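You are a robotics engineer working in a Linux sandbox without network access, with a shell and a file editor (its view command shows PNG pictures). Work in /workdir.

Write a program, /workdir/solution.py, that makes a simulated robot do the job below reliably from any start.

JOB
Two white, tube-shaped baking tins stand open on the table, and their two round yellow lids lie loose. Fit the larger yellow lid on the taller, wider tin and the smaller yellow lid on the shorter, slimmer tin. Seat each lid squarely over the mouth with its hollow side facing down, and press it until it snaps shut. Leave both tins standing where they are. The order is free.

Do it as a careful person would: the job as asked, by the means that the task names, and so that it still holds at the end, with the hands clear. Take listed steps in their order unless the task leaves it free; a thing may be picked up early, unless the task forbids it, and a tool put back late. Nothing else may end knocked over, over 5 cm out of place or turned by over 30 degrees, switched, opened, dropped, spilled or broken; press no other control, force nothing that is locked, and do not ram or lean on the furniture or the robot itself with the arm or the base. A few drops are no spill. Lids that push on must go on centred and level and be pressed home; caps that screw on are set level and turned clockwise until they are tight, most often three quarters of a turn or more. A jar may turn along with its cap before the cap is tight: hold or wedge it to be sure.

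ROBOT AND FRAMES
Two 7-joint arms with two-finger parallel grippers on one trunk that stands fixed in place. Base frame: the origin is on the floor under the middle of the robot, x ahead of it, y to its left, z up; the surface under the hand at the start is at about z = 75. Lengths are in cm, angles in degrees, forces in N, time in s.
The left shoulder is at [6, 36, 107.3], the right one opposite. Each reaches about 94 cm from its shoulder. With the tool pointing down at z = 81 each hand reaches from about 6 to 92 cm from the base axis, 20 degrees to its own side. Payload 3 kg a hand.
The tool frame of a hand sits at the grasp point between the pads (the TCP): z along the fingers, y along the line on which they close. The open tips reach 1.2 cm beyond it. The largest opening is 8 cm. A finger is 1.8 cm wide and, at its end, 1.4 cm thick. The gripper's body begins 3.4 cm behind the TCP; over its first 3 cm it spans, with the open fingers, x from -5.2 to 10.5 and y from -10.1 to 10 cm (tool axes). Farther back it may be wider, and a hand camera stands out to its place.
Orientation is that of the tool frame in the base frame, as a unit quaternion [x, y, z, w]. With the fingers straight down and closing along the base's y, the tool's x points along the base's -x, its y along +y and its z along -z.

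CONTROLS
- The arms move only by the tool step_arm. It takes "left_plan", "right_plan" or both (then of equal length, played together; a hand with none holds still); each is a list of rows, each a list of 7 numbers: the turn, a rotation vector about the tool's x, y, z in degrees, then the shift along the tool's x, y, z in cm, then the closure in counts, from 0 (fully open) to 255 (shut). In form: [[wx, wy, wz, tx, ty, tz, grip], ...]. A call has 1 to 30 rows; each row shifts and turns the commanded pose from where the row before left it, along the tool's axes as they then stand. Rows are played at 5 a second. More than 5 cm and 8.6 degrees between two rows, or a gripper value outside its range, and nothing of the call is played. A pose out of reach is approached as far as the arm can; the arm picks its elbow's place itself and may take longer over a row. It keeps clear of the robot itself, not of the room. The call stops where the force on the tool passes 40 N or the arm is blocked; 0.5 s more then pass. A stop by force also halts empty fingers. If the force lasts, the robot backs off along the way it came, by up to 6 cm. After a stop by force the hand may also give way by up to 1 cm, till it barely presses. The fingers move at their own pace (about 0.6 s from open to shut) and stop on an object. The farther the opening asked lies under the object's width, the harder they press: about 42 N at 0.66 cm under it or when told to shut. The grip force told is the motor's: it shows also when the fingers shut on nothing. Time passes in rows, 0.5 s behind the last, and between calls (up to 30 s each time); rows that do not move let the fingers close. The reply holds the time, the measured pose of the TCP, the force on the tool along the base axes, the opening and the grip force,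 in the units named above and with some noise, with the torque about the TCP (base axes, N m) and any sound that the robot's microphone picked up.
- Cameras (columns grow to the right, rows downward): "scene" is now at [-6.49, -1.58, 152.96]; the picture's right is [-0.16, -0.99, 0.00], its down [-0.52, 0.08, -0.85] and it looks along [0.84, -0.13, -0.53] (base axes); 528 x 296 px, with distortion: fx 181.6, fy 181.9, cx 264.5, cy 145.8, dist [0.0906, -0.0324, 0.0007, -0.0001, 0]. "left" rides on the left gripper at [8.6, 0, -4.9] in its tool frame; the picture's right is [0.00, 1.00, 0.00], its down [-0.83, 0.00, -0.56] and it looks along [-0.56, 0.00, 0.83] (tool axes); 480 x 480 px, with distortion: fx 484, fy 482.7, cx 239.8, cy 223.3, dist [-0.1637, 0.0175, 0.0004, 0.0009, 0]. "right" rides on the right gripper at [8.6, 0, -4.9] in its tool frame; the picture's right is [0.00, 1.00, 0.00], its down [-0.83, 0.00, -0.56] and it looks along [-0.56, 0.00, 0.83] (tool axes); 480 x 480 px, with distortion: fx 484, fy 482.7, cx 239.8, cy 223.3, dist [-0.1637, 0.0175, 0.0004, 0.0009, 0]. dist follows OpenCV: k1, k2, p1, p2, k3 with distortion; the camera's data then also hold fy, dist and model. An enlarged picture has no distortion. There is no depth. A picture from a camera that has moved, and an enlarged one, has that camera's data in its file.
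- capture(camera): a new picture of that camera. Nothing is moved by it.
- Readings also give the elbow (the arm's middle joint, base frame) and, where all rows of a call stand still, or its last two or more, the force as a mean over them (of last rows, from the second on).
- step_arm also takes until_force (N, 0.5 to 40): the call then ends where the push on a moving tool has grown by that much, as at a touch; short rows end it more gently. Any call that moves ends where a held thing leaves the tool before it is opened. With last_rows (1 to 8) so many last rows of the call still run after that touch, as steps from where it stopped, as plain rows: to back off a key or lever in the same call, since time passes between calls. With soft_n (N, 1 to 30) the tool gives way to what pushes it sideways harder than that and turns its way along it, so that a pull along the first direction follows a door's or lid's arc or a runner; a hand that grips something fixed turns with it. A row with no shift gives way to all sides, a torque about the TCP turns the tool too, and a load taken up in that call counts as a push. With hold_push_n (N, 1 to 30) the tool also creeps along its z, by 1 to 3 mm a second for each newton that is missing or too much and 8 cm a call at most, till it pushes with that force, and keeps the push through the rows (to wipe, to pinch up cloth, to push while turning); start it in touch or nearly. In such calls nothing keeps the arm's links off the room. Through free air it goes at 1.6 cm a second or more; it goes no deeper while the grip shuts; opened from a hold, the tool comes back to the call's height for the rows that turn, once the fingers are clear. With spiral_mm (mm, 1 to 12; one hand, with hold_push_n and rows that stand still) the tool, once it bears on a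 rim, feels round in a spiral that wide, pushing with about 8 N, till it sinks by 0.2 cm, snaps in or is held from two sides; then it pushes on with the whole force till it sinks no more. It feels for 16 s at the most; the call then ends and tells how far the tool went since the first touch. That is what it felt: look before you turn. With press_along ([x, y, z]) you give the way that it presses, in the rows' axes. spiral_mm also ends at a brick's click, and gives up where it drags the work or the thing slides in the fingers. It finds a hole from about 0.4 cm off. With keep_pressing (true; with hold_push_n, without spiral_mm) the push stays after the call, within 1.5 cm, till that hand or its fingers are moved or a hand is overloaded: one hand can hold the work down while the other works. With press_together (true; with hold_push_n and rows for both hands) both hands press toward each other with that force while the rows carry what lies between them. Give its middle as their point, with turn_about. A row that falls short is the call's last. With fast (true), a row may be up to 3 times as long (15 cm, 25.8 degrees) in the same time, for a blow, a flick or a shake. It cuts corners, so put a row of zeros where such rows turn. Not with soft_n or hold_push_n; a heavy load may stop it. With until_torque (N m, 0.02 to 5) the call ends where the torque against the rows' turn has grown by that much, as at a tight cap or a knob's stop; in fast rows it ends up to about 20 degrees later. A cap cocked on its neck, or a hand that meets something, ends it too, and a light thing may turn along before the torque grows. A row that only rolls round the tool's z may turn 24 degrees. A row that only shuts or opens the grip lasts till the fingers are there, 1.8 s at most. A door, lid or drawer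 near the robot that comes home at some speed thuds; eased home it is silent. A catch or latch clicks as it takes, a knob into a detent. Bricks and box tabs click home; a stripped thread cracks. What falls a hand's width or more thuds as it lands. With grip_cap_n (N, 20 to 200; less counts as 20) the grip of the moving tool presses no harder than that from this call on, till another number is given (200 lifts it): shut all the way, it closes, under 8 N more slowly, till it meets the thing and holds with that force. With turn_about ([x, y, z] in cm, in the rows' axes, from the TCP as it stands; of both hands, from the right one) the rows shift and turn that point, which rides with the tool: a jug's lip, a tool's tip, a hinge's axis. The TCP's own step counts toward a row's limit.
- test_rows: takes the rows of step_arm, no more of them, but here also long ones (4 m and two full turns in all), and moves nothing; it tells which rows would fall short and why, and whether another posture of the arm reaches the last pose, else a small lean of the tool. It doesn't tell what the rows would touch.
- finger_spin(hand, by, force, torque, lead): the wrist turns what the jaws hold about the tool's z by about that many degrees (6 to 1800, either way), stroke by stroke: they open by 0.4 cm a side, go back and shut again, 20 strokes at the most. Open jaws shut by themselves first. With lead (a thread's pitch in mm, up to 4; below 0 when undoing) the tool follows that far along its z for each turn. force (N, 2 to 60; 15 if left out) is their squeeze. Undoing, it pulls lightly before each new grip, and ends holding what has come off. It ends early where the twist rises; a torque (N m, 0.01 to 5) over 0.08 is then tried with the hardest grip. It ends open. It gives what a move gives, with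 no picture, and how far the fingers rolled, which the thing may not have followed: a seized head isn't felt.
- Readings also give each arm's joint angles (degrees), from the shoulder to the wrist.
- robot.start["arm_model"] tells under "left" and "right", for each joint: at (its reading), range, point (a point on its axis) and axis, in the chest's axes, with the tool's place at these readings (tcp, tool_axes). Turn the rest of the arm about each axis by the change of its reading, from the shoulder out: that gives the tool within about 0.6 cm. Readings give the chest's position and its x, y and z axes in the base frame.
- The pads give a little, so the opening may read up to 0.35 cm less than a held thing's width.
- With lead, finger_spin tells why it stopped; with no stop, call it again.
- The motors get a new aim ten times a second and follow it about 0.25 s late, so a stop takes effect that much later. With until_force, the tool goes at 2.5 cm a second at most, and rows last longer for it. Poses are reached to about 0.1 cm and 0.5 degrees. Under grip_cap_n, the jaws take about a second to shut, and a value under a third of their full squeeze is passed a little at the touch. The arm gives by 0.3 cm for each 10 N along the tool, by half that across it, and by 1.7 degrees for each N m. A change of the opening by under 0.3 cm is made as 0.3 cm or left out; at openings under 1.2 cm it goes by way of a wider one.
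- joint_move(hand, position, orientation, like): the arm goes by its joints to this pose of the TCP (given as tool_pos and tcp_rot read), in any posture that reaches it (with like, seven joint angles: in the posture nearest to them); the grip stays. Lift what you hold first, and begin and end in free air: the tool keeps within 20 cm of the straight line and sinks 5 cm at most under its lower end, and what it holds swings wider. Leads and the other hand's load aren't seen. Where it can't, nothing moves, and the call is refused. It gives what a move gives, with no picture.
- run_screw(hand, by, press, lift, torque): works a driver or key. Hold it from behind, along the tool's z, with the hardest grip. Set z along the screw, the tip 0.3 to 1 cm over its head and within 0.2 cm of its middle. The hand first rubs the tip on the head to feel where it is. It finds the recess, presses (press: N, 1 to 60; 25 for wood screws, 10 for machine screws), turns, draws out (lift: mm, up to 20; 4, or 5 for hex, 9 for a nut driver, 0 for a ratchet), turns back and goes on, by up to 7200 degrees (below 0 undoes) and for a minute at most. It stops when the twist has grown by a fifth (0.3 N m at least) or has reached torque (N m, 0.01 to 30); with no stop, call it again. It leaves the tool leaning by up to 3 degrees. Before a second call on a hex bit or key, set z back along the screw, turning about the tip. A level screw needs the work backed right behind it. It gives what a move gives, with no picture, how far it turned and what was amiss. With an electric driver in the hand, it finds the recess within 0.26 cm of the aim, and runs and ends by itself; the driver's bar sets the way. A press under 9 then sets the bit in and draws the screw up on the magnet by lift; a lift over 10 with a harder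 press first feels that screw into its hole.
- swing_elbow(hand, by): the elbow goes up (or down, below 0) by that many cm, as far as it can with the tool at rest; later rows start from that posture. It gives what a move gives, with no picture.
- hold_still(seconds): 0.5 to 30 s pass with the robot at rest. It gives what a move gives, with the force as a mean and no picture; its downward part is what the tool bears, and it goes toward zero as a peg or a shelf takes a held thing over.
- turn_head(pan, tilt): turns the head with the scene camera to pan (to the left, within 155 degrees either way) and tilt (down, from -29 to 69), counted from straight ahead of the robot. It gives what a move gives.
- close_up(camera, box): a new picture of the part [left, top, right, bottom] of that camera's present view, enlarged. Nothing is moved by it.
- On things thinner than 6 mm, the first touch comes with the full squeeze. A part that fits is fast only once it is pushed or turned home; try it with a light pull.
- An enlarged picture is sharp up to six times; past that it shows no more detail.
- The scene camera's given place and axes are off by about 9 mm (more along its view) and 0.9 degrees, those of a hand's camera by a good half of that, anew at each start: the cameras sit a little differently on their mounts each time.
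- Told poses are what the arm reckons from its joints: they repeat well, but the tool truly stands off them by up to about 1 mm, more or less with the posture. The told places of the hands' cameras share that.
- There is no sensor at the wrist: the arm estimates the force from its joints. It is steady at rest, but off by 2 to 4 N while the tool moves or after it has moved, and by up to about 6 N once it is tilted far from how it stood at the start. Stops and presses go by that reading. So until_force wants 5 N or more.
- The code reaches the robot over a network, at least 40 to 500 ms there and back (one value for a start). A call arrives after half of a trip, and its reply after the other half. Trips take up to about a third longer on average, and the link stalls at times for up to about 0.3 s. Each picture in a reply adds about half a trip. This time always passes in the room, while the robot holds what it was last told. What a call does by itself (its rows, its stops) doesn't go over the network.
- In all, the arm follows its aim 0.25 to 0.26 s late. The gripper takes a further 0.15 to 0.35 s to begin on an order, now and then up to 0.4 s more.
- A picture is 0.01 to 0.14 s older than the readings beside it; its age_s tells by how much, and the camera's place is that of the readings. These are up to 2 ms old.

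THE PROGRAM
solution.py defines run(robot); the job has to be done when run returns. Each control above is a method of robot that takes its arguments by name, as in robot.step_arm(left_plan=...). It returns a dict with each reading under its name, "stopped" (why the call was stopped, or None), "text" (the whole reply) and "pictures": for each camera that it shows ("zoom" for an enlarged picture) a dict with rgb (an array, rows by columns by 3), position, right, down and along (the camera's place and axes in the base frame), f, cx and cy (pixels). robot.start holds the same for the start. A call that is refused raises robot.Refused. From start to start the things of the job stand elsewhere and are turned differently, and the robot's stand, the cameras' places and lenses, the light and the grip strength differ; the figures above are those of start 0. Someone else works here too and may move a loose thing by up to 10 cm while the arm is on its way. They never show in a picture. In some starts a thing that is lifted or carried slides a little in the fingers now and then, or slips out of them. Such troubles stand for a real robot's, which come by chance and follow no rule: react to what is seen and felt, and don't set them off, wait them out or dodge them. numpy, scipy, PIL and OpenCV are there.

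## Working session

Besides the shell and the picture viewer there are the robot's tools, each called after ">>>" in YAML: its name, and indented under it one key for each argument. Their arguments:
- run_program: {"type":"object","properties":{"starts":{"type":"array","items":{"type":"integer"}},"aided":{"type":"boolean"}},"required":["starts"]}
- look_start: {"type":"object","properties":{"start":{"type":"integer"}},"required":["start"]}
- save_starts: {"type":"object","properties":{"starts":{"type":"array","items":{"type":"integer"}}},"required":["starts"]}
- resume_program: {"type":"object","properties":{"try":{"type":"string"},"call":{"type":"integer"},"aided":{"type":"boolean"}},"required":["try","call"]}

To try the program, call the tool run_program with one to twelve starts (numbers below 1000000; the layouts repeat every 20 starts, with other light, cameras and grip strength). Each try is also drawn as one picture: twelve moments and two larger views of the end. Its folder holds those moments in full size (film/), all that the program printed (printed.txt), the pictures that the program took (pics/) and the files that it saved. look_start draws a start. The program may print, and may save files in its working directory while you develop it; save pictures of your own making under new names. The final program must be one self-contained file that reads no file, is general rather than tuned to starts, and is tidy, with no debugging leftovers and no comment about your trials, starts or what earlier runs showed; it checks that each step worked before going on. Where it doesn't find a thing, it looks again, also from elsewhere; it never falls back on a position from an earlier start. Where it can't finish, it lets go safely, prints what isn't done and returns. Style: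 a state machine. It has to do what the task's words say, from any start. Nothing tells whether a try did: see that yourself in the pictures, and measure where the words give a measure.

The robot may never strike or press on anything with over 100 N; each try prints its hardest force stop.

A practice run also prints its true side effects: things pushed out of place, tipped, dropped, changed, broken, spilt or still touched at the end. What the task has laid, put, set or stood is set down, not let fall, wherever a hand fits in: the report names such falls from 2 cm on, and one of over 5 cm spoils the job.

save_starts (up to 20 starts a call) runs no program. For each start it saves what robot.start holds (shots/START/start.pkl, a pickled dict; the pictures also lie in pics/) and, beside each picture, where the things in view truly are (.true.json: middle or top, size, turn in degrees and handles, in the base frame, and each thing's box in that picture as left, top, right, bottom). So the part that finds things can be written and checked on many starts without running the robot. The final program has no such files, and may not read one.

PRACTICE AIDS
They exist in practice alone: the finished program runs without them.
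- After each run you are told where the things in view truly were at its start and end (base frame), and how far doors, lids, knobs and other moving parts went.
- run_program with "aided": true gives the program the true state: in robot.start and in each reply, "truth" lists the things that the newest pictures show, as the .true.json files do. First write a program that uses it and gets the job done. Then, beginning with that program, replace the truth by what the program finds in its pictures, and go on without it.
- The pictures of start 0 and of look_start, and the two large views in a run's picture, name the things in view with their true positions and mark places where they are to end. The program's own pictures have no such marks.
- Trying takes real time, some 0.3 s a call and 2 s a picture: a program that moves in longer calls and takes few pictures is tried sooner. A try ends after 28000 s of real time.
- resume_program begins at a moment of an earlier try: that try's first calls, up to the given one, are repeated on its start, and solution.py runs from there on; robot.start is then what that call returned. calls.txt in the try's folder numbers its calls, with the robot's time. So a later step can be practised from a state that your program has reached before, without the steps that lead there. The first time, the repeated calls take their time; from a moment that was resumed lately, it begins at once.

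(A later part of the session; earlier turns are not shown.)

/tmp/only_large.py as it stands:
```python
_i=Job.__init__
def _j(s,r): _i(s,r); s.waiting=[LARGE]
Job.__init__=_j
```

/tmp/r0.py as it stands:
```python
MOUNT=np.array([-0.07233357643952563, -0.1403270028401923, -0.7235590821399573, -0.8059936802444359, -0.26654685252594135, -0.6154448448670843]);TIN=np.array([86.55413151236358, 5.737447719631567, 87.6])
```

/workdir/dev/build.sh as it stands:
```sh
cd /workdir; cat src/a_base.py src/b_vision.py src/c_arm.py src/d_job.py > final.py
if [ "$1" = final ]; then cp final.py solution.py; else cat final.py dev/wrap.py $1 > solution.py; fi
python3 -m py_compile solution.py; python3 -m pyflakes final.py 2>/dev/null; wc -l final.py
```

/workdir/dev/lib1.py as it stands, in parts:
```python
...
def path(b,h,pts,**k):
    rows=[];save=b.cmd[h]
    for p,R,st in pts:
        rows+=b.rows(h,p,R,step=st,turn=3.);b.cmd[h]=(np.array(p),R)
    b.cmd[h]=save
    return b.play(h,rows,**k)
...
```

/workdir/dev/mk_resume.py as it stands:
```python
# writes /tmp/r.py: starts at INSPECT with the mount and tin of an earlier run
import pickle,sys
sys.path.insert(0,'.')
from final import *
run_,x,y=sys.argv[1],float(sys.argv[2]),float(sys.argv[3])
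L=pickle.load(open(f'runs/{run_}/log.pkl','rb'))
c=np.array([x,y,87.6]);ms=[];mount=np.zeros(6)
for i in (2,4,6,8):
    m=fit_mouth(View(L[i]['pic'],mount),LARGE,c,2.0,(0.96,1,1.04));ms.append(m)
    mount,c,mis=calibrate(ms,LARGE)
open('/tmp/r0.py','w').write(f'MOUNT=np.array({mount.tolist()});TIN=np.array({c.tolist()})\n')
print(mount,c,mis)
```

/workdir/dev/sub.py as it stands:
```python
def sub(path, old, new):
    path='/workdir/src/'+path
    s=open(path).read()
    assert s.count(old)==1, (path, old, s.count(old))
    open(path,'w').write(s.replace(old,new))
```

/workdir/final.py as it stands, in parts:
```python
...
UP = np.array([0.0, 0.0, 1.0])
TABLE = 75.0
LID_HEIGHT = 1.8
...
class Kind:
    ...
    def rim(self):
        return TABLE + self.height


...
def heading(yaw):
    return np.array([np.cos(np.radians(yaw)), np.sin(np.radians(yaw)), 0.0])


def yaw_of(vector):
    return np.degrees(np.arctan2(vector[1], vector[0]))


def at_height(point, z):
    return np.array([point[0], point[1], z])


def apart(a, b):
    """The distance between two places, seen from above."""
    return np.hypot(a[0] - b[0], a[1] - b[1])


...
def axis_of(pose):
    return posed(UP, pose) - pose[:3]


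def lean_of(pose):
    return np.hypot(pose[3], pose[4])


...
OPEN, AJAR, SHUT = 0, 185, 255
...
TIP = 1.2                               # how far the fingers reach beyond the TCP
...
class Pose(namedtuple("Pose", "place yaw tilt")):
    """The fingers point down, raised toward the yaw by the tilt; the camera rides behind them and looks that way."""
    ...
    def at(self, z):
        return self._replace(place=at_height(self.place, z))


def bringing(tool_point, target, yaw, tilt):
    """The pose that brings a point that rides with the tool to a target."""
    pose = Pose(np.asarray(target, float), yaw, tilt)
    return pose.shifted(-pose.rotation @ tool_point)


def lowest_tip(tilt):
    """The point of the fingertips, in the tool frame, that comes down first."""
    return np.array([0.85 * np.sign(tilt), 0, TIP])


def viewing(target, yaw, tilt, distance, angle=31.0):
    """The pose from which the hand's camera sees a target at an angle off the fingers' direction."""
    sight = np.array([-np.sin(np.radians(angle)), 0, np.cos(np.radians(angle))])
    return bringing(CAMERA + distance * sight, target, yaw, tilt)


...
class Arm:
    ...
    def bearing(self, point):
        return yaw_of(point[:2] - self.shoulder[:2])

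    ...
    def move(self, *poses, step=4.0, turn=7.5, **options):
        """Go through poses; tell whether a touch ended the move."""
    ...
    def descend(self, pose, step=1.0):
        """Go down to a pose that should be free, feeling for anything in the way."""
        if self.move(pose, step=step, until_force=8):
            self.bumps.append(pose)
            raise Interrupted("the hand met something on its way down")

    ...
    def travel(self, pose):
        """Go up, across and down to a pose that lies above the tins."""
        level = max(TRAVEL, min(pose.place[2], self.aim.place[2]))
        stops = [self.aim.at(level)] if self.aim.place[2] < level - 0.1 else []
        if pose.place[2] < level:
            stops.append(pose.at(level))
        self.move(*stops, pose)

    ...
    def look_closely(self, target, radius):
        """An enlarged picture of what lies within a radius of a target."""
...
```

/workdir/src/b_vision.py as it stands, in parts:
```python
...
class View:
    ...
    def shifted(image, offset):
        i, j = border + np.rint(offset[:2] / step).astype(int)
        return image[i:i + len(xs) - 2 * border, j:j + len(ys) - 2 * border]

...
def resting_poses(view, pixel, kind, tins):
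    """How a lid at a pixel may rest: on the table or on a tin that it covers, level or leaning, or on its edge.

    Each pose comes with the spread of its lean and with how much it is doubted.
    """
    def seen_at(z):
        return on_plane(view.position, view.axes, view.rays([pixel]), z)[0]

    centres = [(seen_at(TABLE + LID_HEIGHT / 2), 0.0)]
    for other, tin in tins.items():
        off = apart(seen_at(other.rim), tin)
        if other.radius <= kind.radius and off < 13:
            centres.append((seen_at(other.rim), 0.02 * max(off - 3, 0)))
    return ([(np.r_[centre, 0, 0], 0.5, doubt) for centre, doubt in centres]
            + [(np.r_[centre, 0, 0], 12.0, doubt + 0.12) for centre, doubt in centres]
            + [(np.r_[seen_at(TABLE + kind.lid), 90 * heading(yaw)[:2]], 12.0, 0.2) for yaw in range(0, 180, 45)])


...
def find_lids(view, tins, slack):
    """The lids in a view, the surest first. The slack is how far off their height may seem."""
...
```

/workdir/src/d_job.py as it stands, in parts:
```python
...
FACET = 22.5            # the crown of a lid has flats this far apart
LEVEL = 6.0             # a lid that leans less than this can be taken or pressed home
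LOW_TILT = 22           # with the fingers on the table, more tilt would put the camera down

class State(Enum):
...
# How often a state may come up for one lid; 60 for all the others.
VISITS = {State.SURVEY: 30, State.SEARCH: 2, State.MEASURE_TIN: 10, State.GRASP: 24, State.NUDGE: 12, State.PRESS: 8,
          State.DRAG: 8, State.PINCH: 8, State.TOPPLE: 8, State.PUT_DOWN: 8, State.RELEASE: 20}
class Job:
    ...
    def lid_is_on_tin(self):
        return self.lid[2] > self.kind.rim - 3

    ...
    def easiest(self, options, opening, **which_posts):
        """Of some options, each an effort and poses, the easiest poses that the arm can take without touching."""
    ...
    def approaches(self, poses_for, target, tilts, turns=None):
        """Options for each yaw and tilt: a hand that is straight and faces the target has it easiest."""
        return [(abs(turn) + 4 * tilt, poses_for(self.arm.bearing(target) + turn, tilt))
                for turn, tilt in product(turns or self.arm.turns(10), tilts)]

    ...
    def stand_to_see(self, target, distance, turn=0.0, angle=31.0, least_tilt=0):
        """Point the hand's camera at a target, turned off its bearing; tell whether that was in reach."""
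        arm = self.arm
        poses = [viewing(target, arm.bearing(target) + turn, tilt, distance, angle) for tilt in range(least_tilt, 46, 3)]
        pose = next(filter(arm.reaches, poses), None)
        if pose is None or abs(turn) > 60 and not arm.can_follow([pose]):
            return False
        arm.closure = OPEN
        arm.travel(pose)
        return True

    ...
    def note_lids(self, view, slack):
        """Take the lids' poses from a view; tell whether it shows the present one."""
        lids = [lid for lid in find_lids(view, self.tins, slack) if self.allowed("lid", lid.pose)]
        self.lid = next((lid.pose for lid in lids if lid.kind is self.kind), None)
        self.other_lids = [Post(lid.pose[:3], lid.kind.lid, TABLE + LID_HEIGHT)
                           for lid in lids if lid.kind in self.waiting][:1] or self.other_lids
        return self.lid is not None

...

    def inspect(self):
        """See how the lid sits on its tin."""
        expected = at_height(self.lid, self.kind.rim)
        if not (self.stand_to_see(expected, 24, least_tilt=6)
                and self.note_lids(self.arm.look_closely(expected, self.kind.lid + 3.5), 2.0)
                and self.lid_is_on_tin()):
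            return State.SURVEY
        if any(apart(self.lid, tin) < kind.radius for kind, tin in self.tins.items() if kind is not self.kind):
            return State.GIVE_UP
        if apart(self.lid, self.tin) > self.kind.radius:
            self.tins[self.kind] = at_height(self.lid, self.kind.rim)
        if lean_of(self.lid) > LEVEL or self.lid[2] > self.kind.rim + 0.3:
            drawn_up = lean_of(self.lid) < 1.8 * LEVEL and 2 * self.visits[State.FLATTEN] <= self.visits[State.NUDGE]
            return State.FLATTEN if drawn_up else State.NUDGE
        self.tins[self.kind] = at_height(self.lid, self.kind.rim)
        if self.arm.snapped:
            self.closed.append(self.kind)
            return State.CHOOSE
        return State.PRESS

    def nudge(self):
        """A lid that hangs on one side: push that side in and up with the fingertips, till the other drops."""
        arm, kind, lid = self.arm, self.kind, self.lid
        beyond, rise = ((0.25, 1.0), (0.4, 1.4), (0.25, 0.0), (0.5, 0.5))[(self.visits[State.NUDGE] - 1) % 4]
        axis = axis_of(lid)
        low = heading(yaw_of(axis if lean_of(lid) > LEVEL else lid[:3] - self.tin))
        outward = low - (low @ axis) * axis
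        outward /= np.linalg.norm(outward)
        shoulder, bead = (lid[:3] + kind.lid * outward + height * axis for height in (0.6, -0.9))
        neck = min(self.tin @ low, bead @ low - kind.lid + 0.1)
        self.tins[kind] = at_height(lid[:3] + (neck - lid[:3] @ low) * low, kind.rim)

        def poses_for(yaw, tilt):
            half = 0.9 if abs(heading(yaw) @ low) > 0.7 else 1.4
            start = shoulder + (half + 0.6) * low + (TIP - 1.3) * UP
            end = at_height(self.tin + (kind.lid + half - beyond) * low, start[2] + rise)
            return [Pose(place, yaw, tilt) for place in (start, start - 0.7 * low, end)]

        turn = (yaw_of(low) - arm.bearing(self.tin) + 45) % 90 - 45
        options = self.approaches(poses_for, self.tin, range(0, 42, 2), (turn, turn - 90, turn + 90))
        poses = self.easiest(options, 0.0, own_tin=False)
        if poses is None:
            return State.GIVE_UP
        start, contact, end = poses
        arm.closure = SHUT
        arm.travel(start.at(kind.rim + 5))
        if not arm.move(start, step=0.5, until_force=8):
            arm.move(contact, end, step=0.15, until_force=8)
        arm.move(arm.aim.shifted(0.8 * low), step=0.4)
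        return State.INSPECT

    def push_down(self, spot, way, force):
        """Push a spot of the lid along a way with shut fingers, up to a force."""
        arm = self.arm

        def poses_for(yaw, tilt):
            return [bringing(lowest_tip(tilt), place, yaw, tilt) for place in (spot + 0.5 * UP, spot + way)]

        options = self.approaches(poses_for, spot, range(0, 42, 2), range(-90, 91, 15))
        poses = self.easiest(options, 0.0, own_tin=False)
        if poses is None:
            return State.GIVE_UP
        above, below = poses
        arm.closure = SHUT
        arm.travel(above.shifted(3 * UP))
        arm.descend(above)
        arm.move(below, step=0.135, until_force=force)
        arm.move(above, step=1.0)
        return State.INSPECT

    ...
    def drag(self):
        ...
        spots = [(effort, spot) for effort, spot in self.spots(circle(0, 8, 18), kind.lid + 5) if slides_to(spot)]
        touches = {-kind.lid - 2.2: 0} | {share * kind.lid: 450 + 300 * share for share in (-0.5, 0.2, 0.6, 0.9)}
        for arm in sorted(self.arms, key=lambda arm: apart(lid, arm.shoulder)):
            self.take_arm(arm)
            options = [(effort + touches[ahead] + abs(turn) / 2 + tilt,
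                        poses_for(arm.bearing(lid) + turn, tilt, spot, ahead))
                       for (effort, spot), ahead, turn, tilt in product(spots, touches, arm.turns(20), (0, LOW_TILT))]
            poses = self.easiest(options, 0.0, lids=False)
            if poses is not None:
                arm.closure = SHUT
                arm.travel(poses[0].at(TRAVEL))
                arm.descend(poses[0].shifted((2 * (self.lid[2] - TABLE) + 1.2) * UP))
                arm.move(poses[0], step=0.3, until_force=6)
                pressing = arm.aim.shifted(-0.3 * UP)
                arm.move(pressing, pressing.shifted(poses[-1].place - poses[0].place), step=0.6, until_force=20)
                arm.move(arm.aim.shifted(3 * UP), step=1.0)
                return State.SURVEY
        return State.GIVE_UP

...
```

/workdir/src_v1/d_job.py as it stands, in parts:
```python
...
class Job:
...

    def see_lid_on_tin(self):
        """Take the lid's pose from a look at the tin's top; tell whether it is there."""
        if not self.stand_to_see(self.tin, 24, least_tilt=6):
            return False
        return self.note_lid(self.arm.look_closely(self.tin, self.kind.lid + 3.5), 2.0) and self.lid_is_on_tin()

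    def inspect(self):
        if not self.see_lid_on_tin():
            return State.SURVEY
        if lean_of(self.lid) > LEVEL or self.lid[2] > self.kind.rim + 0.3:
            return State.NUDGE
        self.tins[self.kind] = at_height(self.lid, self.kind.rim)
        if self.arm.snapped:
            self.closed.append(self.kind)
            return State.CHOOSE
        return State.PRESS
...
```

View /tmp/m.png

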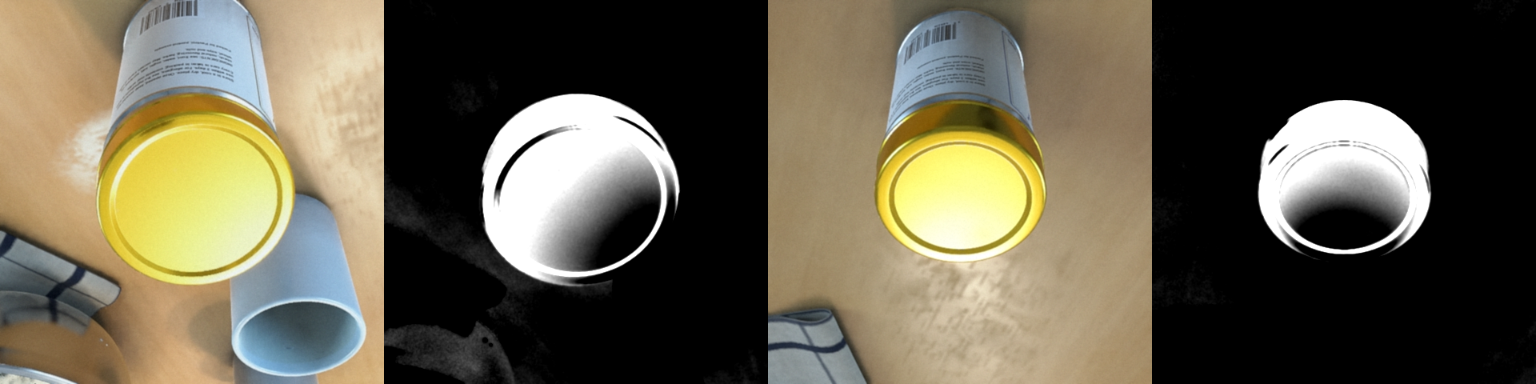

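```bash
cd /workdir && python3 - <<'E'
import sys;sys.path.insert(0,'dev')
from sub import sub
sub('b_vision.py','''    centres = [(seen_at(TABLE + LID_HEIGHT / 2), 0.0)]
    for other, tin in tins.items():
        off = apart(seen_at(other.rim), tin)
        if other.radius <= kind.radius and off < 13:
            centres.append((seen_at(other.rim), 0.02 * max(off - 3, 0)))
    return ([(np.r_[centre, 0, 0], 0.5, doubt) for centre, doubt in centres]
            + [(np.r_[centre, 0, 0], 12.0, doubt + 0.12) for centre, doubt in centres]
            + [(np.r_[seen_at(TABLE + kind.lid), 90 * heading(yaw)[:2]], 12.0, 0.2) for yaw in range(0, 180, 45)])
''','''    lying = np.r_[seen_at(TABLE + LID_HEIGHT / 2), 0, 0]
    poses = [(lying, 0.5, 0.0), (lying, 12.0, 0.12)]
    for other, tin in tins.items():
        covering = np.r_[seen_at(other.rim), 0, 0]
        if other.radius <= kind.radius and apart(covering, tin) < 13:
            doubt = 0.02 * max(apart(covering, tin) - 3, 0)
            poses += [(covering, 0.5, doubt), (covering, 12.0, doubt + 0.06)]
    return poses + [(np.r_[seen_at(TABLE + kind.lid), 90 * heading(yaw)[:2]], 12.0, 0.2) for yaw in range(0, 180, 45)]
''')
sub('d_job.py','''    def inspect(self):
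        """See how the lid sits on its tin."""
        expected = at_height(self.lid, self.kind.rim)
        if not (self.stand_to_see(expected, 24, least_tilt=6)
                and self.note_lids(self.arm.look_closely(expected, self.kind.lid + 3.5), 2.0)
                and self.lid_is_on_tin()):
            return State.SURVEY
''','''    def see_lid_on_tin(self):
        """The lid's pose, or None; where glare spoils one view, others are tried."""
        expected, lids = at_height(self.lid, self.kind.rim), []
        for turn in (0, 30, -30):
            if all(lid.support < 0.7 for lid in lids) and self.stand_to_see(expected, 24, turn, least_tilt=6):
                view = self.arm.look_closely(expected, self.kind.lid + 3.5)
                lids += [lid for lid in find_lids(view, self.tins, 2.0) if lid.kind is self.kind]
        return max(lids, key=lambda lid: lid.support).pose if lids else None

    def inspect(self):
        """See how the lid sits on its tin."""
        self.lid = self.see_lid_on_tin()
        if self.lid is None or not self.lid_is_on_tin():
            return State.SURVEY
''')
s=open('src/d_job.py').read()
a=s.index('    def nudge(self):');b=s.index('    def push_down(self')
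s=s[:a]+'''    def nudge(self):
        """A lid that hangs on one side: lift that side and push it in with the fingertips, till the other drops."""
        arm, kind, lid = self.arm, self.kind, self.lid
        more, rise = ((0.0, 1.0), (0.15, 1.4), (0.0, 0.0), (0.25, 0.5))[(self.visits[State.NUDGE] - 1) % 4]
        axis = axis_of(lid)
        low = heading(yaw_of(axis if lean_of(lid) > LEVEL else lid[:3] - self.tin))
        outward = low - (low @ axis) * axis
        outward /= np.linalg.norm(outward)
        shoulder, bead = (lid[:3] + kind.lid * outward + height * axis for height in (0.6, -0.9))
        neck = min(self.tin @ low, bead @ low - kind.lid + 0.1)
        self.tins[kind] = at_height(lid[:3] + (neck - lid[:3] @ low) * low, kind.rim)

        def from_below(yaw, tilt):
            under = at_height(self.tin + (kind.radius - 0.25) * low, bead[2] - 0.6)
            places = (at_height(shoulder + 0.9 * low, under[2]), under, at_height(under, kind.rim - 0.55 + more))
            return [bringing(lowest_tip(-1), place, yaw, tilt) for place in places]

        def from_the_side(yaw, tilt):
            half = 0.9 if abs(heading(yaw) @ low) > 0.7 else 1.4
            start = shoulder + (half + 0.6) * low + (TIP - 1.3) * UP
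            end = at_height(self.tin + (kind.lid + half - 0.25 - more) * low, start[2] + rise)
            return [Pose(place, yaw, tilt) for place in (start, start - 0.7 * low, end)]

        facing = (yaw_of(-low) - arm.bearing(self.tin) + 180) % 360 - 180
        square = (facing + 45) % 90 - 45
        sideways = self.approaches(from_the_side, self.tin, range(0, 42, 2), (square, square - 90, square + 90))
        poses = (rise and self.easiest(self.approaches(from_below, self.tin, [32], [facing]), 0.0, own_tin=False)
                 or self.easiest(sideways, 0.0, own_tin=False))
        if poses is None:
            return State.GIVE_UP
        start, contact, end = poses
        arm.closure = SHUT
        arm.travel(start.at(kind.rim + 5))
        if not arm.move(start, step=0.5, until_force=8):
            arm.move(contact, end, step=0.15, until_force=8)
        arm.move(arm.aim.shifted(1.2 * low), step=0.4)
        return State.INSPECT

'''+s[b:]
open('src/d_job.py','w').write(s)
E
cat > /tmp/r1.py <<'E'
def script(j,a,show,high):
    st=State.INSPECT
    for _ in range(16):
        j.visits[st]+=1
        st=getattr(j,st.name.lower())()
        if st not in (State.INSPECT,State.NUDGE,State.FLATTEN,State.PRESS): break
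E
bash dev/build.sh "/tmp/r0.py dev/y1.py /tmp/r1.py"
```

```text
1339 final.py
```

>>> resume_program:
  try: "061_start246"
  call: 104
  aided: true

```text
start 246: the program ran to its end; ended at 183 s after 27 calls; force stops 1, the hardest at 40 N; side effects: none; picture: runs/065_start246/film.png
truly, at the start (base frame, cm): cocoa tin middle [86.7, 5.7, 81.3], turned 149.0 degrees; empty baking powder tin middle [66.6, -21.2, 80.0], turned 109.0 degrees; lid middle [65.0, 21.0, 75.9], turned -90.0 degrees; lid middle [87.0, 32.0, 85.3], turned -80.0 degrees; lid middle [63.0, -7.0, 75.9], turned -90.0 degrees; choc spread jar middle [87.0, 32.0, 80.5], turned -80.0 degrees; teaspoon middle [85.0, 20.0, 75.7], turned -15.0 degrees
truly, at the end (base frame, cm): cocoa tin middle [86.9, 5.6, 81.3], turned 149.0 degrees; empty baking powder tin middle [66.6, -21.2, 80.0], turned 109.0 degrees; lid middle [86.9, 5.6, 87.0], turned -88.0 degrees; lid middle [87.0, 32.0, 85.3], turned -80.0 degrees; teaspoon middle [85.0, 20.0, 75.7], turned -15.0 degrees; mug middle [103.9, 6.3, 79.8], turned -20.0 degrees; choc spread jar middle [87.0, 32.0, 80.5], turned -80.0 degrees; lid middle [63.0, -7.0, 75.9], turned -90.0 degrees; salt drum middle [111.4, 20.5, 84.0], turned -65.0 degrees; steel mixing bowl middle [107.6, -18.5, 80.2], turned -90.0 degrees; chocolate-smeared mug middle [119.5, 0.8, 79.8], turned -39.0 degrees
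```

```bash
cd /workdir && cat runs/065_start246/out.txt | cut -c1-170
```

```text
0/2 Tl INSPECT>NUDGE lid [86.33  5.86 88.06] 16 e[-0.07  0.06 -0.14] 13
3/2 Tl NUDGE>INSPECT
8/4 Tl INSPECT>FLATTEN lid [86.74  5.65 87.97] 4 e[-0.16  0.05 -0.03] 5
11/4 Tl FLATTEN>INSPECT
16/6 Tl INSPECT>PRESS lid [86.68  5.7  87.16] 0 e[-0.12  0.1   0.06] 0
19/6 Tl PRESS>INSPECT snap touch
24/8 Tl INSPECT>CHOOSE lid [86.71  5.69 87.01] 0 e[-0.19  0.09  0.01] 0
```

```bash
cd /workdir && bash dev/build.sh /tmp/only_large.py; cat > dev/tin.sh <<'E'
for d in /workdir/runs/$1_*; do echo == $(basename $d); grep -E " [Tt][lr] |lid is|Giving" $d/out.txt | grep -E "INSPECT>|CARRY>None|NOT|Giving|FLATTEN>INSPECT .|NUDGE>INSPECT .|>None" | sed -e 's/(left hand): the held thing left.*/LOST/' -e 's/held \[[^]]*\] \[[^]]*\]//' | cut -c1-120; done
E
```

```text
1339 final.py
```

>>> run_program:
  starts: [246,286,326,346,366,386,406,426]

```text
start 246: the program ran to its end; ended at 150 s after 104 calls; force stops 0; side effects: none; picture: runs/066_start246/film.png
truly, at the start (base frame, cm): cocoa tin middle [86.7, 5.7, 81.3], turned 149.0 degrees; empty baking powder tin middle [66.6, -21.2, 80.0], turned 109.0 degrees; lid middle [65.0, 21.0, 75.9], turned -90.0 degrees; lid middle [87.0, 32.0, 85.3], turned -80.0 degrees; lid middle [63.0, -7.0, 75.9], turned -90.0 degrees; choc spread jar middle [87.0, 32.0, 80.5], turned -80.0 degrees; teaspoon middle [85.0, 20.0, 75.7], turned -15.0 degrees
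truly, at the end (base frame, cm): cocoa tin middle [86.8, 5.6, 81.3], turned 150.0 degrees; empty baking powder tin middle [66.6, -21.2, 80.0], turned 109.0 degrees
truly, parts that move: kitchen scale tare button slides from 0 (shut) to 2 (open) mm: -0 at the start, -0 to -0 on the way, -0 at the end

start 286: the program ran to its end; ended at 102 s after 74 calls; force stops 0; side effects: none; picture: runs/066_start286/film.png
truly, at the start (base frame, cm): cocoa tin middle [86.7, 5.7, 81.3], turned 149.0 degrees; empty baking powder tin middle [66.6, -21.2, 80.0], turned 109.0 degrees; lid middle [65.0, 21.0, 75.9], turned -90.0 degrees; lid middle [87.0, 32.0, 85.3], turned -80.0 degrees; lid middle [63.0, -7.0, 75.9], turned -90.0 degrees; choc spread jar middle [87.0, 32.0, 80.5], turned -80.0 degrees; teaspoon middle [85.0, 20.0, 75.7], turned -15.0 degrees
truly, at the end (base frame, cm): cocoa tin middle [86.7, 5.4, 81.3], turned 150.0 degrees; empty baking powder tin middle [66.6, -21.2, 80.0], turned 109.0 degrees

start 326: the program ran to its end; ended at 177 s after 102 calls; force stops 1, the hardest at 40 N; side effects: none; picture: runs/066_start326/film.png
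truly, at the start (base frame, cm): cocoa tin middle [86.7, 5.7, 81.3], turned 149.0 degrees; empty baking powder tin middle [66.6, -21.2, 80.0], turned 109.0 degrees; lid middle [63.0, -7.0, 75.9], turned -90.0 degrees; lid middle [65.0, 21.0, 75.9], turned -90.0 degrees; lid middle [87.0, 32.0, 85.3], turned -80.0 degrees
truly, at the end (base frame, cm): cocoa tin middle [87.2, 5.5, 81.3], turned 150.0 degrees; empty baking powder tin middle [66.6, -21.2, 80.0], turned 109.0 degrees
truly, parts that move: kitchen scale tare button slides from 0 (shut) to 2 (open) mm: -0 at the start, -0 to -0 on the way, -0 at the end

start 346: the program ran to its end; ended at 220 s after 134 calls; force stops 0; side effects: none; picture: runs/066_start346/film.png
truly, at the start (base frame, cm): cocoa tin middle [86.7, 5.7, 81.3], turned 149.0 degrees; empty baking powder tin middle [66.6, -21.2, 80.0], turned 109.0 degrees; lid middle [65.0, 21.0, 75.9], turned -90.0 degrees; lid middle [63.0, -7.0, 75.9], turned -90.0 degrees; lid middle [87.0, 32.0, 85.3], turned -80.0 degrees; choc spread jar middle [87.0, 32.0, 80.5], turned -80.0 degrees; teaspoon middle [85.0, 20.0, 75.7], turned -15.0 degrees
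truly, at the end (base frame, cm): cocoa tin middle [86.8, 5.6, 81.3], turned 150.0 degrees; empty baking powder tin middle [66.6, -21.2, 80.0], turned 109.0 degrees
truly, parts that move: kitchen scale tare button slides from 0 (shut) to 2 (open) mm: -0 at the start, -0 to -0 on the way, -0 at the end

start 366: the program ran to its end; ended at 107 s after 66 calls; force stops 0; side effects: none; picture: runs/066_start366/film.png
truly, at the start (base frame, cm): cocoa tin middle [86.7, 5.7, 81.3], turned 149.0 degrees; empty baking powder tin middle [66.6, -21.2, 80.0], turned 109.0 degrees; lid middle [65.0, 21.0, 75.9], turned -90.0 degrees; lid middle [63.0, -7.0, 75.9], turned -90.0 degrees; lid middle [87.0, 32.0, 85.3], turned -80.0 degrees; choc spread jar middle [87.0, 32.0, 80.5], turned -80.0 degrees; teaspoon middle [85.0, 20.0, 75.7], turned -15.0 degrees
truly, at the end (base frame, cm): cocoa tin middle [86.9, 5.7, 81.3], turned 148.0 degrees; empty baking powder tin middle [66.6, -21.2, 80.0], turned 109.0 degrees

start 386: the program ran to its end; ended at 261 s after 164 calls; force stops 0; side effects: none; picture: runs/066_start386/film.png
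truly, at the start (base frame, cm): cocoa tin middle [86.7, 5.7, 81.3], turned 149.0 degrees; empty baking powder tin middle [66.6, -21.2, 80.0], turned 109.0 degrees; lid middle [65.0, 21.0, 75.9], turned -90.0 degrees; lid middle [87.0, 32.0, 85.3], turned -80.0 degrees; choc spread jar middle [87.0, 32.0, 80.5], turned -80.0 degrees; lid middle [63.0, -7.0, 75.9], turned -90.0 degrees; teaspoon middle [85.0, 20.0, 75.7], turned -15.0 degrees
truly, at the end (base frame, cm): cocoa tin middle [86.9, 5.6, 81.3], turned 150.0 degrees; empty baking powder tin middle [66.6, -21.2, 80.0], turned 109.0 degrees
truly, parts that move: kitchen scale tare button slides from 0 (shut) to 2 (open) mm: -0 at the start, -0 to -0 on the way, -0 at the end

start 406: the program ran to its end; ended at 156 s after 110 calls; force stops 0; side effects: none; picture: runs/066_start406/film.png
truly, at the start (base frame, cm): cocoa tin middle [86.7, 5.7, 81.3], turned 149.0 degrees; empty baking powder tin middle [66.6, -21.2, 80.0], turned 109.0 degrees; lid middle [65.0, 21.0, 75.9], turned -90.0 degrees; lid middle [87.0, 32.0, 85.3], turned -80.0 degrees; choc spread jar middle [87.0, 32.0, 80.5], turned -80.0 degrees; teaspoon middle [85.0, 20.0, 75.7], turned -15.0 degrees; lid middle [63.0, -7.0, 75.9], turned -90.0 degrees
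truly, at the end (base frame, cm): cocoa tin middle [87.0, 5.6, 81.3], turned 151.0 degrees; empty baking powder tin middle [66.6, -21.2, 80.0], turned 109.0 degrees
truly, parts that move: kitchen scale tare button slides from 0 (shut) to 2 (open) mm: -0 at the start, -0 to -0 on the way, -0 at the end

start 426: the program ran to its end; ended at 193 s after 120 calls; force stops 0; side effects: none; picture: runs/066_start426/film.png
truly, at the start (base frame, cm): cocoa tin middle [86.7, 5.7, 81.3], turned 149.0 degrees; empty baking powder tin middle [66.6, -21.2, 80.0], turned 109.0 degrees; lid middle [65.0, 21.0, 75.9], turned -90.0 degrees; lid middle [87.0, 32.0, 85.3], turned -80.0 degrees; lid middle [63.0, -7.0, 75.9], turned -90.0 degrees; choc spread jar middle [87.0, 32.0, 80.5], turned -80.0 degrees; teaspoon middle [85.0, 20.0, 75.7], turned -15.0 degrees
truly, at the end (base frame, cm): cocoa tin middle [87.2, 5.7, 81.3], turned 152.0 degrees; empty baking powder tin middle [66.6, -21.2, 80.0], turned 109.0 degrees
truly, parts that move: kitchen scale tare button slides from 0 (shut) to 2 (open) mm: -0 at the start, -0 to -0 on the way, -0 at the end
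```

```bash
cd /workdir && bash dev/tin.sh 066 | grep -v "small lid"
```

```text
== 066_start246
38/15 Tl CARRY>None tin [86.55  5.74]  w7.26 g0.0 y-22 t-0 LOST
76/27 Tl INSPECT>NUDGE lid [86.1   6.03 88.02] 20
84/29 Tl INSPECT>PRESS lid [86.69  5.6  87.86] 6
92/31 Tl INSPECT>PRESS lid [86.84  5.6  87.14] 1
100/33 Tl INSPECT>CHOOSE lid [86.67  5.65 87.04] 0
== 066_start286
46/19 Tl INSPECT>NUDGE lid [86.4   5.92 88.01] 18
54/21 Tl INSPECT>FLATTEN lid [86.79  5.4  87.9 ] 6
62/23 Tl INSPECT>PRESS lid [86.77  5.5  87.14] 0
70/25 Tl INSPECT>CHOOSE lid [86.78  5.47 87.05] 0
== 066_start326
18/15 Tl GRASP>None lid [66.02 20.64 75.93] 0 touch (left hand): the force on the tool passed its limit a
74/27 Tl INSPECT>NUDGE lid [86.35  5.69 87.99] 18
82/29 Tl INSPECT>NUDGE lid [86.73  5.49 87.95] 12
90/31 Tl INSPECT>PRESS lid [87.11  5.51 87.23] 0
98/33 Tl INSPECT>CHOOSE lid [87.21  5.51 87.1 ] 0
== 066_start346
38/15 Tl CARRY>None tin [86.67  5.73]  w7.47 g0.1 y-22 t-0 LOST
68/23 Tl CARRY>None tin [86.67  5.73]  w7.53 g0.0 y-15 t1 thud LOST
106/35 Tl INSPECT>NUDGE lid [86.34  5.92 88.02] 18
114/37 Tl INSPECT>PRESS lid [86.8   5.6  87.75] 5
122/39 Tl INSPECT>PRESS lid [86.75  5.63 87.17] 0
130/41 Tl INSPECT>CHOOSE lid [86.78  5.62 87.06] 0
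== 066_start366
46/19 Tl INSPECT>NUDGE lid [86.37  5.86 87.94] 18
54/21 Tl INSPECT>PRESS lid [86.85  5.82 87.14] 0
62/23 Tl INSPECT>CHOOSE lid [86.89  5.8  87.02] 0
== 066_start386
38/15 Tl CARRY>None tin [86.69  5.63]  w7.25 g0.1 y-22 t0 LOST
68/23 Tl CARRY>None tin [86.69  5.63]  w7.51 g0.1 y-22 t-0 LOST
98/31 Tl CARRY>None tin [86.69  5.63]  w7.54 g0.1 y-23 t-0 LOST
136/43 Tl INSPECT>NUDGE lid [86.32  5.7  88.01] 18
144/45 Tl INSPECT>PRESS lid [86.86  5.56 87.86] 6
152/47 Tl INSPECT>PRESS lid [86.84  5.54 87.64] 4
160/49 Tl INSPECT>CHOOSE lid [86.82  5.52 87.08] 0
== 066_start406
38/15 Tl CARRY>None tin [86.79  5.74]  w7.45 g0.0 y-22 t0 LOST
74/26 Tl INSPECT>FLATTEN lid [86.6   5.78 88.22] 11
82/28 Tl INSPECT>NUDGE lid [86.62  5.78 88.09] 10
90/30 Tl INSPECT>PRESS lid [87.14  5.58 87.54] 1
98/32 Tl INSPECT>PRESS lid [87.13  5.56 87.38] 1
106/34 Tl INSPECT>CHOOSE lid [87.04  5.59 87.05] 0
== 066_start426
38/15 Tl CARRY>None tin [86.75  5.75]  w7.53 g1.0 y-22 t-0 LOST
76/27 Tl INSPECT>NUDGE lid [86.33  5.78 87.95] 19
84/29 Tl INSPECT>FLATTEN lid [87.01  5.48 87.94] 5
92/31 Tl INSPECT>NUDGE lid [87.07  5.56 87.98] 6
100/33 Tl INSPECT>FLATTEN lid [86.92  5.14 87.99] 6
108/35 Tl INSPECT>NUDGE lid [86.94  4.94 87.91] 5
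116/37 Tl INSPECT>NUDGE lid [87.18  5.63 87.92] 5
Giving up on the large lid.
The large lid is NOT fitted.
```

```bash
cd /workdir && python3 - <<'E'
import sys;sys.path.insert(0,'dev')
from sub import sub
s=open('src/d_job.py').read()
a=s.index('        if lean_of(self.lid) > LEVEL or self.lid[2] > self.kind.rim + 0.3:');b=s.index('    def nudge(self):')
s=s[:a]+'''        lean = lean_of(self.lid)
        overlap = self.kind.rim - (self.lid[2] - LID_HEIGHT / 2 + self.kind.skirt * np.sin(np.radians(lean)))
        if overlap > 0.9:       # how far the highest point of the lid's edge is down on the neck
            self.tins[self.kind] = at_height(self.lid, self.kind.rim)
            if not self.arm.snapped:
                return State.PRESS
            self.closed.append(self.kind)
            return State.CHOOSE
        if lean > 2 * LEVEL:
            return State.NUDGE
        remedies = [State.PRESS, State.FLATTEN, State.NUDGE][::1 if overlap > 0.1 else -1]
        return min(remedies, key=lambda remedy: self.visits[remedy] + 1.5 * remedies.index(remedy))

'''+s[b:]
open('src/d_job.py','w').write(s)
sub('d_job.py','''        poses = (rise and self.easiest(self.approaches(from_below, self.tin, [32], [facing]), 0.0, own_tin=False)
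                 or self.easiest(sideways, 0.0, own_tin=False))
        if poses is None:
            return State.GIVE_UP
        start, contact, end = poses
        arm.closure = SHUT
        arm.travel(start.at(kind.rim + 5))
        if not arm.move(start, step=0.5, until_force=8):
            arm.move(contact, end, step=0.15, until_force=8)
        arm.move(arm.aim.shifted(1.2 * low), step=0.4)
        return State.INSPECT
''','''        lifting = [(-1, from_below(arm.bearing(self.tin) + facing, RAMP_TILT))] if rise else []
        poses = self.easiest(lifting + sideways, 0.0, own_tin=False)
        if poses is not None:
            start, contact, end = poses
            arm.closure = SHUT
            arm.travel(start.at(kind.rim + 5))
            if not arm.move(start, step=0.5, until_force=8):
                arm.move(contact, end, step=0.15, until_force=8)
            arm.move(arm.aim.shifted(1.2 * low), step=0.4)
        return State.INSPECT
''')
sub('d_job.py','''        if poses is None:
            return State.GIVE_UP
        above, below = poses
        arm.closure = SHUT
        arm.travel(above.shifted(3 * UP))
        arm.descend(above)
        arm.move(below, step=0.135, until_force=force)
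        arm.move(above, step=1.0)
        return State.INSPECT
''','''        if poses is not None:
            above, below = poses
            arm.closure = SHUT
            arm.travel(above.shifted(3 * UP))
            arm.descend(above)
            arm.move(below, step=0.135, until_force=force)
            arm.move(above, step=1.0)
        return State.INSPECT
''')
sub('d_job.py','''LOW_TILT = 22 ''','''RAMP_TILT = 32          # tilted this far, the fingertips get under the edge of a lid on its tin
LOW_TILT = 22 ''')
sub('d_job.py','State.NUDGE: 12, State.PRESS: 8,','State.NUDGE: 12, State.PRESS: 12,')
E
sed -i 's/^def script.*/def script(j,a,show,high):/' /tmp/r1.py; python3 dev/mk_resume.py 066_start426 86.7 5.7; bash dev/build.sh "/tmp/r0.py dev/y1.py /tmp/r1.py"
```

```text
[ 0.26533017  0.10911983  0.08354289 -0.04123751  0.04071324 -0.3973908 ] [86.74591675  5.74605136 87.6       ] 0.019698205467226337
1342 final.py
```

>>> resume_program:
  try: "066_start426"
  call: 84
  aided: true

```text
start 426: the program ran to its end; ended at 195 s after 35 calls; force stops 0; side effects: none; picture: runs/067_start426/film.png
truly, at the start (base frame, cm): cocoa tin middle [86.7, 5.7, 81.3], turned 149.0 degrees; empty baking powder tin middle [66.6, -21.2, 80.0], turned 109.0 degrees; lid middle [65.0, 21.0, 75.9], turned -90.0 degrees; lid middle [87.0, 32.0, 85.3], turned -80.0 degrees; lid middle [63.0, -7.0, 75.9], turned -90.0 degrees; choc spread jar middle [87.0, 32.0, 80.5], turned -80.0 degrees; teaspoon middle [85.0, 20.0, 75.7], turned -15.0 degrees
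truly, at the end (base frame, cm): cocoa tin middle [87.0, 5.4, 81.3], turned 152.0 degrees; empty baking powder tin middle [66.6, -21.2, 80.0], turned 109.0 degrees; lid middle [87.0, 5.4, 87.0], turned -88.0 degrees; teaspoon middle [85.0, 20.0, 75.7], turned -15.0 degrees; lid middle [87.0, 32.0, 85.3], turned -80.0 degrees; mug middle [103.9, 6.3, 79.8], turned -20.0 degrees; choc spread jar middle [87.0, 32.0, 80.5], turned -80.0 degrees; lid middle [63.0, -7.0, 75.9], turned -90.0 degrees; salt drum middle [111.5, 20.5, 84.0], turned -65.0 degrees; steel mixing bowl middle [107.6, -18.5, 80.2], turned -90.0 degrees; chocolate-smeared mug middle [119.5, 0.8, 79.8], turned -39.0 degrees
truly, parts that move: kitchen scale tare button slides from 0 (shut) to 2 (open) mm: -0 at the start, -0 to -0 on the way, -0 at the end
```

```bash
cd /workdir && cat runs/067_start426/out.txt | cut -c1-170
```

```text
0/2 Tl INSPECT>PRESS lid [86.99  5.46 87.94] 5 e[ 0.09  0.06 -0.06] 6
3/2 Tl PRESS>INSPECT touch
8/4 Tl INSPECT>PRESS lid [87.26  5.43 87.54] 1 e[ 0.26  0.03 -0.36] 5
11/4 Tl PRESS>INSPECT touch
16/6 Tl INSPECT>PRESS lid [87.2   5.39 87.45] 1 e[ 0.2  -0.01 -0.25] 4
19/6 Tl PRESS>INSPECT touch
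24/8 Tl INSPECT>PRESS lid [87.03  5.43 87.13] 0 e[0.03 0.03 0.03] 0
27/8 Tl PRESS>INSPECT snap touch
32/10 Tl INSPECT>CHOOSE lid [87.06  5.41 87.02] 0 e[0.06 0.01 0.02] 0
```

```bash
cd /workdir && sed -n '/closing the tin/,/a lid that lies badly/p' src/d_job.py; awk 'length>120{print FILENAME": "FNR": "length}' src/*.py
```

```text
    # ------------------------------------------------------------ closing the tin

    def see_lid_on_tin(self):
        """The lid's pose, or None; where glare spoils one view, others are tried."""
        expected, lids = at_height(self.lid, self.kind.rim), []
        for turn in (0, 30, -30):
            if all(lid.support < 0.7 for lid in lids) and self.stand_to_see(expected, 24, turn, least_tilt=6):
                view = self.arm.look_closely(expected, self.kind.lid + 3.5)
                lids += [lid for lid in find_lids(view, self.tins, 2.0) if lid.kind is self.kind]
        return max(lids, key=lambda lid: lid.support).pose if lids else None

    def inspect(self):
        """See how the lid sits on its tin."""
        self.lid = self.see_lid_on_tin()
        if self.lid is None or not self.lid_is_on_tin():
            return State.SURVEY
        if any(apart(self.lid, tin) < kind.radius for kind, tin in self.tins.items() if kind is not self.kind):
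            return State.GIVE_UP
        if apart(self.lid, self.tin) > self.kind.radius:
            self.tins[self.kind] = at_height(self.lid, self.kind.rim)
        lean = lean_of(self.lid)
        overlap = self.kind.rim - (self.lid[2] - LID_HEIGHT / 2 + self.kind.skirt * np.sin(np.radians(lean)))
        if overlap > 0.9:       # how far the highest point of the lid's edge is down on the neck
            self.tins[self.kind] = at_height(self.lid, self.kind.rim)
            if not self.arm.snapped:
                return State.PRESS
            self.closed.append(self.kind)
            return State.CHOOSE
        if lean > 2 * LEVEL:
            return State.NUDGE
        remedies = [State.PRESS, State.FLATTEN, State.NUDGE][::1 if overlap > 0.1 else -1]
        return min(remedies, key=lambda remedy: self.visits[remedy] + 1.5 * remedies.index(remedy))

    def nudge(self):
        """A lid that hangs on one side: lift that side and push it in with the fingertips, till the other drops."""
        arm, kind, lid = self.arm, self.kind, self.lid
        more, rise = ((0.0, 1.0), (0.15, 1.4), (0.0, 0.0), (0.25, 0.5))[(self.visits[State.NUDGE] - 1) % 4]
        axis = axis_of(lid)
        low = heading(yaw_of(axis if lean_of(lid) > LEVEL else lid[:3] - self.tin))
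        outward = low - (low @ axis) * axis
        outward /= np.linalg.norm(outward)
        shoulder, bead = (lid[:3] + kind.lid * outward + height * axis for height in (0.6, -0.9))
        neck = min(self.tin @ low, bead @ low - kind.lid + 0.1)
        self.tins[kind] = at_height(lid[:3] + (neck - lid[:3] @ low) * low, kind.rim)

        def from_below(yaw, tilt):
            under = at_height(self.tin + (kind.radius - 0.25) * low, bead[2] - 0.6)
            places = (at_height(shoulder + 0.9 * low, under[2]), under, at_height(under, kind.rim - 0.55 + more))
            return [bringing(lowest_tip(-1), place, yaw, tilt) for place in places]

        def from_the_side(yaw, tilt):
            half = 0.9 if abs(heading(yaw) @ low) > 0.7 else 1.4
            start = shoulder + (half + 0.6) * low + (TIP - 1.3) * UP
            end = at_height(self.tin + (kind.lid + half - 0.25 - more) * low, start[2] + rise)
            return [Pose(place, yaw, tilt) for place in (start, start - 0.7 * low, end)]

        facing = (yaw_of(-low) - arm.bearing(self.tin) + 180) % 360 - 180
        square = (facing + 45) % 90 - 45
        sideways = self.approaches(from_the_side, self.tin, range(0, 42, 2), (square, square - 90, square + 90))
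        lifting = [(-1, from_below(arm.bearing(self.tin) + facing, RAMP_TILT))] if rise else []
        poses = self.easiest(lifting + sideways, 0.0, own_tin=False)
        if poses is not None:
            start, contact, end = poses
            arm.closure = SHUT
            arm.travel(start.at(kind.rim + 5))
            if not arm.move(start, step=0.5, until_force=8):
                arm.move(contact, end, step=0.15, until_force=8)
            arm.move(arm.aim.shifted(1.2 * low), step=0.4)
        return State.INSPECT

    def push_down(self, spot, way, force):
        """Push a spot of the lid along a way with shut fingers, up to a force."""
        arm = self.arm

        def poses_for(yaw, tilt):
            return [bringing(lowest_tip(tilt), place, yaw, tilt) for place in (spot + 0.5 * UP, spot + way)]

        options = self.approaches(poses_for, spot, range(0, 42, 2), range(-90, 91, 15))
        poses = self.easiest(options, 0.0, own_tin=False)
        if poses is not None:
            above, below = poses
            arm.closure = SHUT
            arm.travel(above.shifted(3 * UP))
            arm.descend(above)
            arm.move(below, step=0.135, until_force=force)
            arm.move(above, step=1.0)
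        return State.INSPECT

    def flatten(self):
        """A lid that is caught on the rim at a slight lean: push its high side down and outward over the rim."""
        lean, uphill = lean_of(self.lid), -heading(yaw_of(axis_of(self.lid)))
        spot = self.lid_top + 0.75 * self.kind.skirt * min(lean / LEVEL, 1) * (uphill + np.radians(lean) * UP)
        return self.push_down(spot, at_height(spot + 0.3 * uphill, self.kind.rim + 0.45) - spot, 30)

    def press(self):
        """Press on the middle of the lid till it snaps."""
        return self.push_down(self.lid_top, -3.5 * UP, 30 if self.visits[State.PRESS] == 1 else 34)

    # ------------------------------------------------------------ a lid that lies badly
src/d_job.py: 133: 121
```

```bash
cd /workdir && sed -n 133p src/d_job.py; python3 - <<'E'
import sys;sys.path.insert(0,'dev')
from sub import sub
sub('d_job.py','''        lean = lean_of(self.lid)
        overlap = self.kind.rim - (self.lid[2] - LID_HEIGHT / 2 + self.kind.skirt * np.sin(np.radians(lean)))
        if overlap > 0.9:       # how far the highest point of the lid's edge is down on the neck
            self.tins[self.kind] = at_height(self.lid, self.kind.rim)
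            if not self.arm.snapped:
                return State.PRESS
            self.closed.append(self.kind)
            return State.CHOOSE
        if lean > 2 * LEVEL:
            return State.NUDGE
        remedies = [State.PRESS, State.FLATTEN, State.NUDGE][::1 if overlap > 0.1 else -1]
        return min(remedies, key=lambda remedy: self.visits[remedy] + 1.5 * remedies.index(remedy))
''','''        if self.overlap() < 0.9:
            return self.remedy()
        self.tins[self.kind] = at_height(self.lid, self.kind.rim)
        if not self.arm.snapped:
            return State.PRESS
        self.closed.append(self.kind)
        return State.CHOOSE

    def overlap(self):
        """How far the highest point of the lid's edge has come down over the rim."""
        return self.kind.rim - self.lid[2] + LID_HEIGHT / 2 - self.kind.skirt * np.sin(np.radians(lean_of(self.lid)))

    def remedy(self):
        """What to try on a lid that sits askew: what suits its pose best, unless that has been tried often."""
        if lean_of(self.lid) > 2 * LEVEL:
            remedies = [State.NUDGE]
        elif self.overlap() < 0.1:
            remedies = [State.NUDGE, State.FLATTEN, State.PRESS]
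        else:
            remedies = [State.PRESS, State.FLATTEN, State.NUDGE]
        return min(remedies, key=lambda remedy: self.visits[remedy] + 1.5 * remedies.index(remedy))
''')
sub('d_job.py','''        poses = [viewing(target, arm.bearing(target) + turn, tilt, distance, angle) for tilt in range(least_tilt, 46, 3)]
''','''        yaw = arm.bearing(target) + turn
        poses = [viewing(target, yaw, tilt, distance, angle) for tilt in range(least_tilt, 46, 3)]
''')
sub('d_job.py','# a lid that leans less than this can be taken or pressed home','# a lid that leans less than this counts as lying level')
E
bash dev/build.sh; awk 'length>120{print FILENAME": "FNR": "length}' src/*.py
```

```text
        poses = [viewing(target, arm.bearing(target) + turn, tilt, distance, angle) for tilt in range(least_tilt, 46, 3)]
1352 final.py
```

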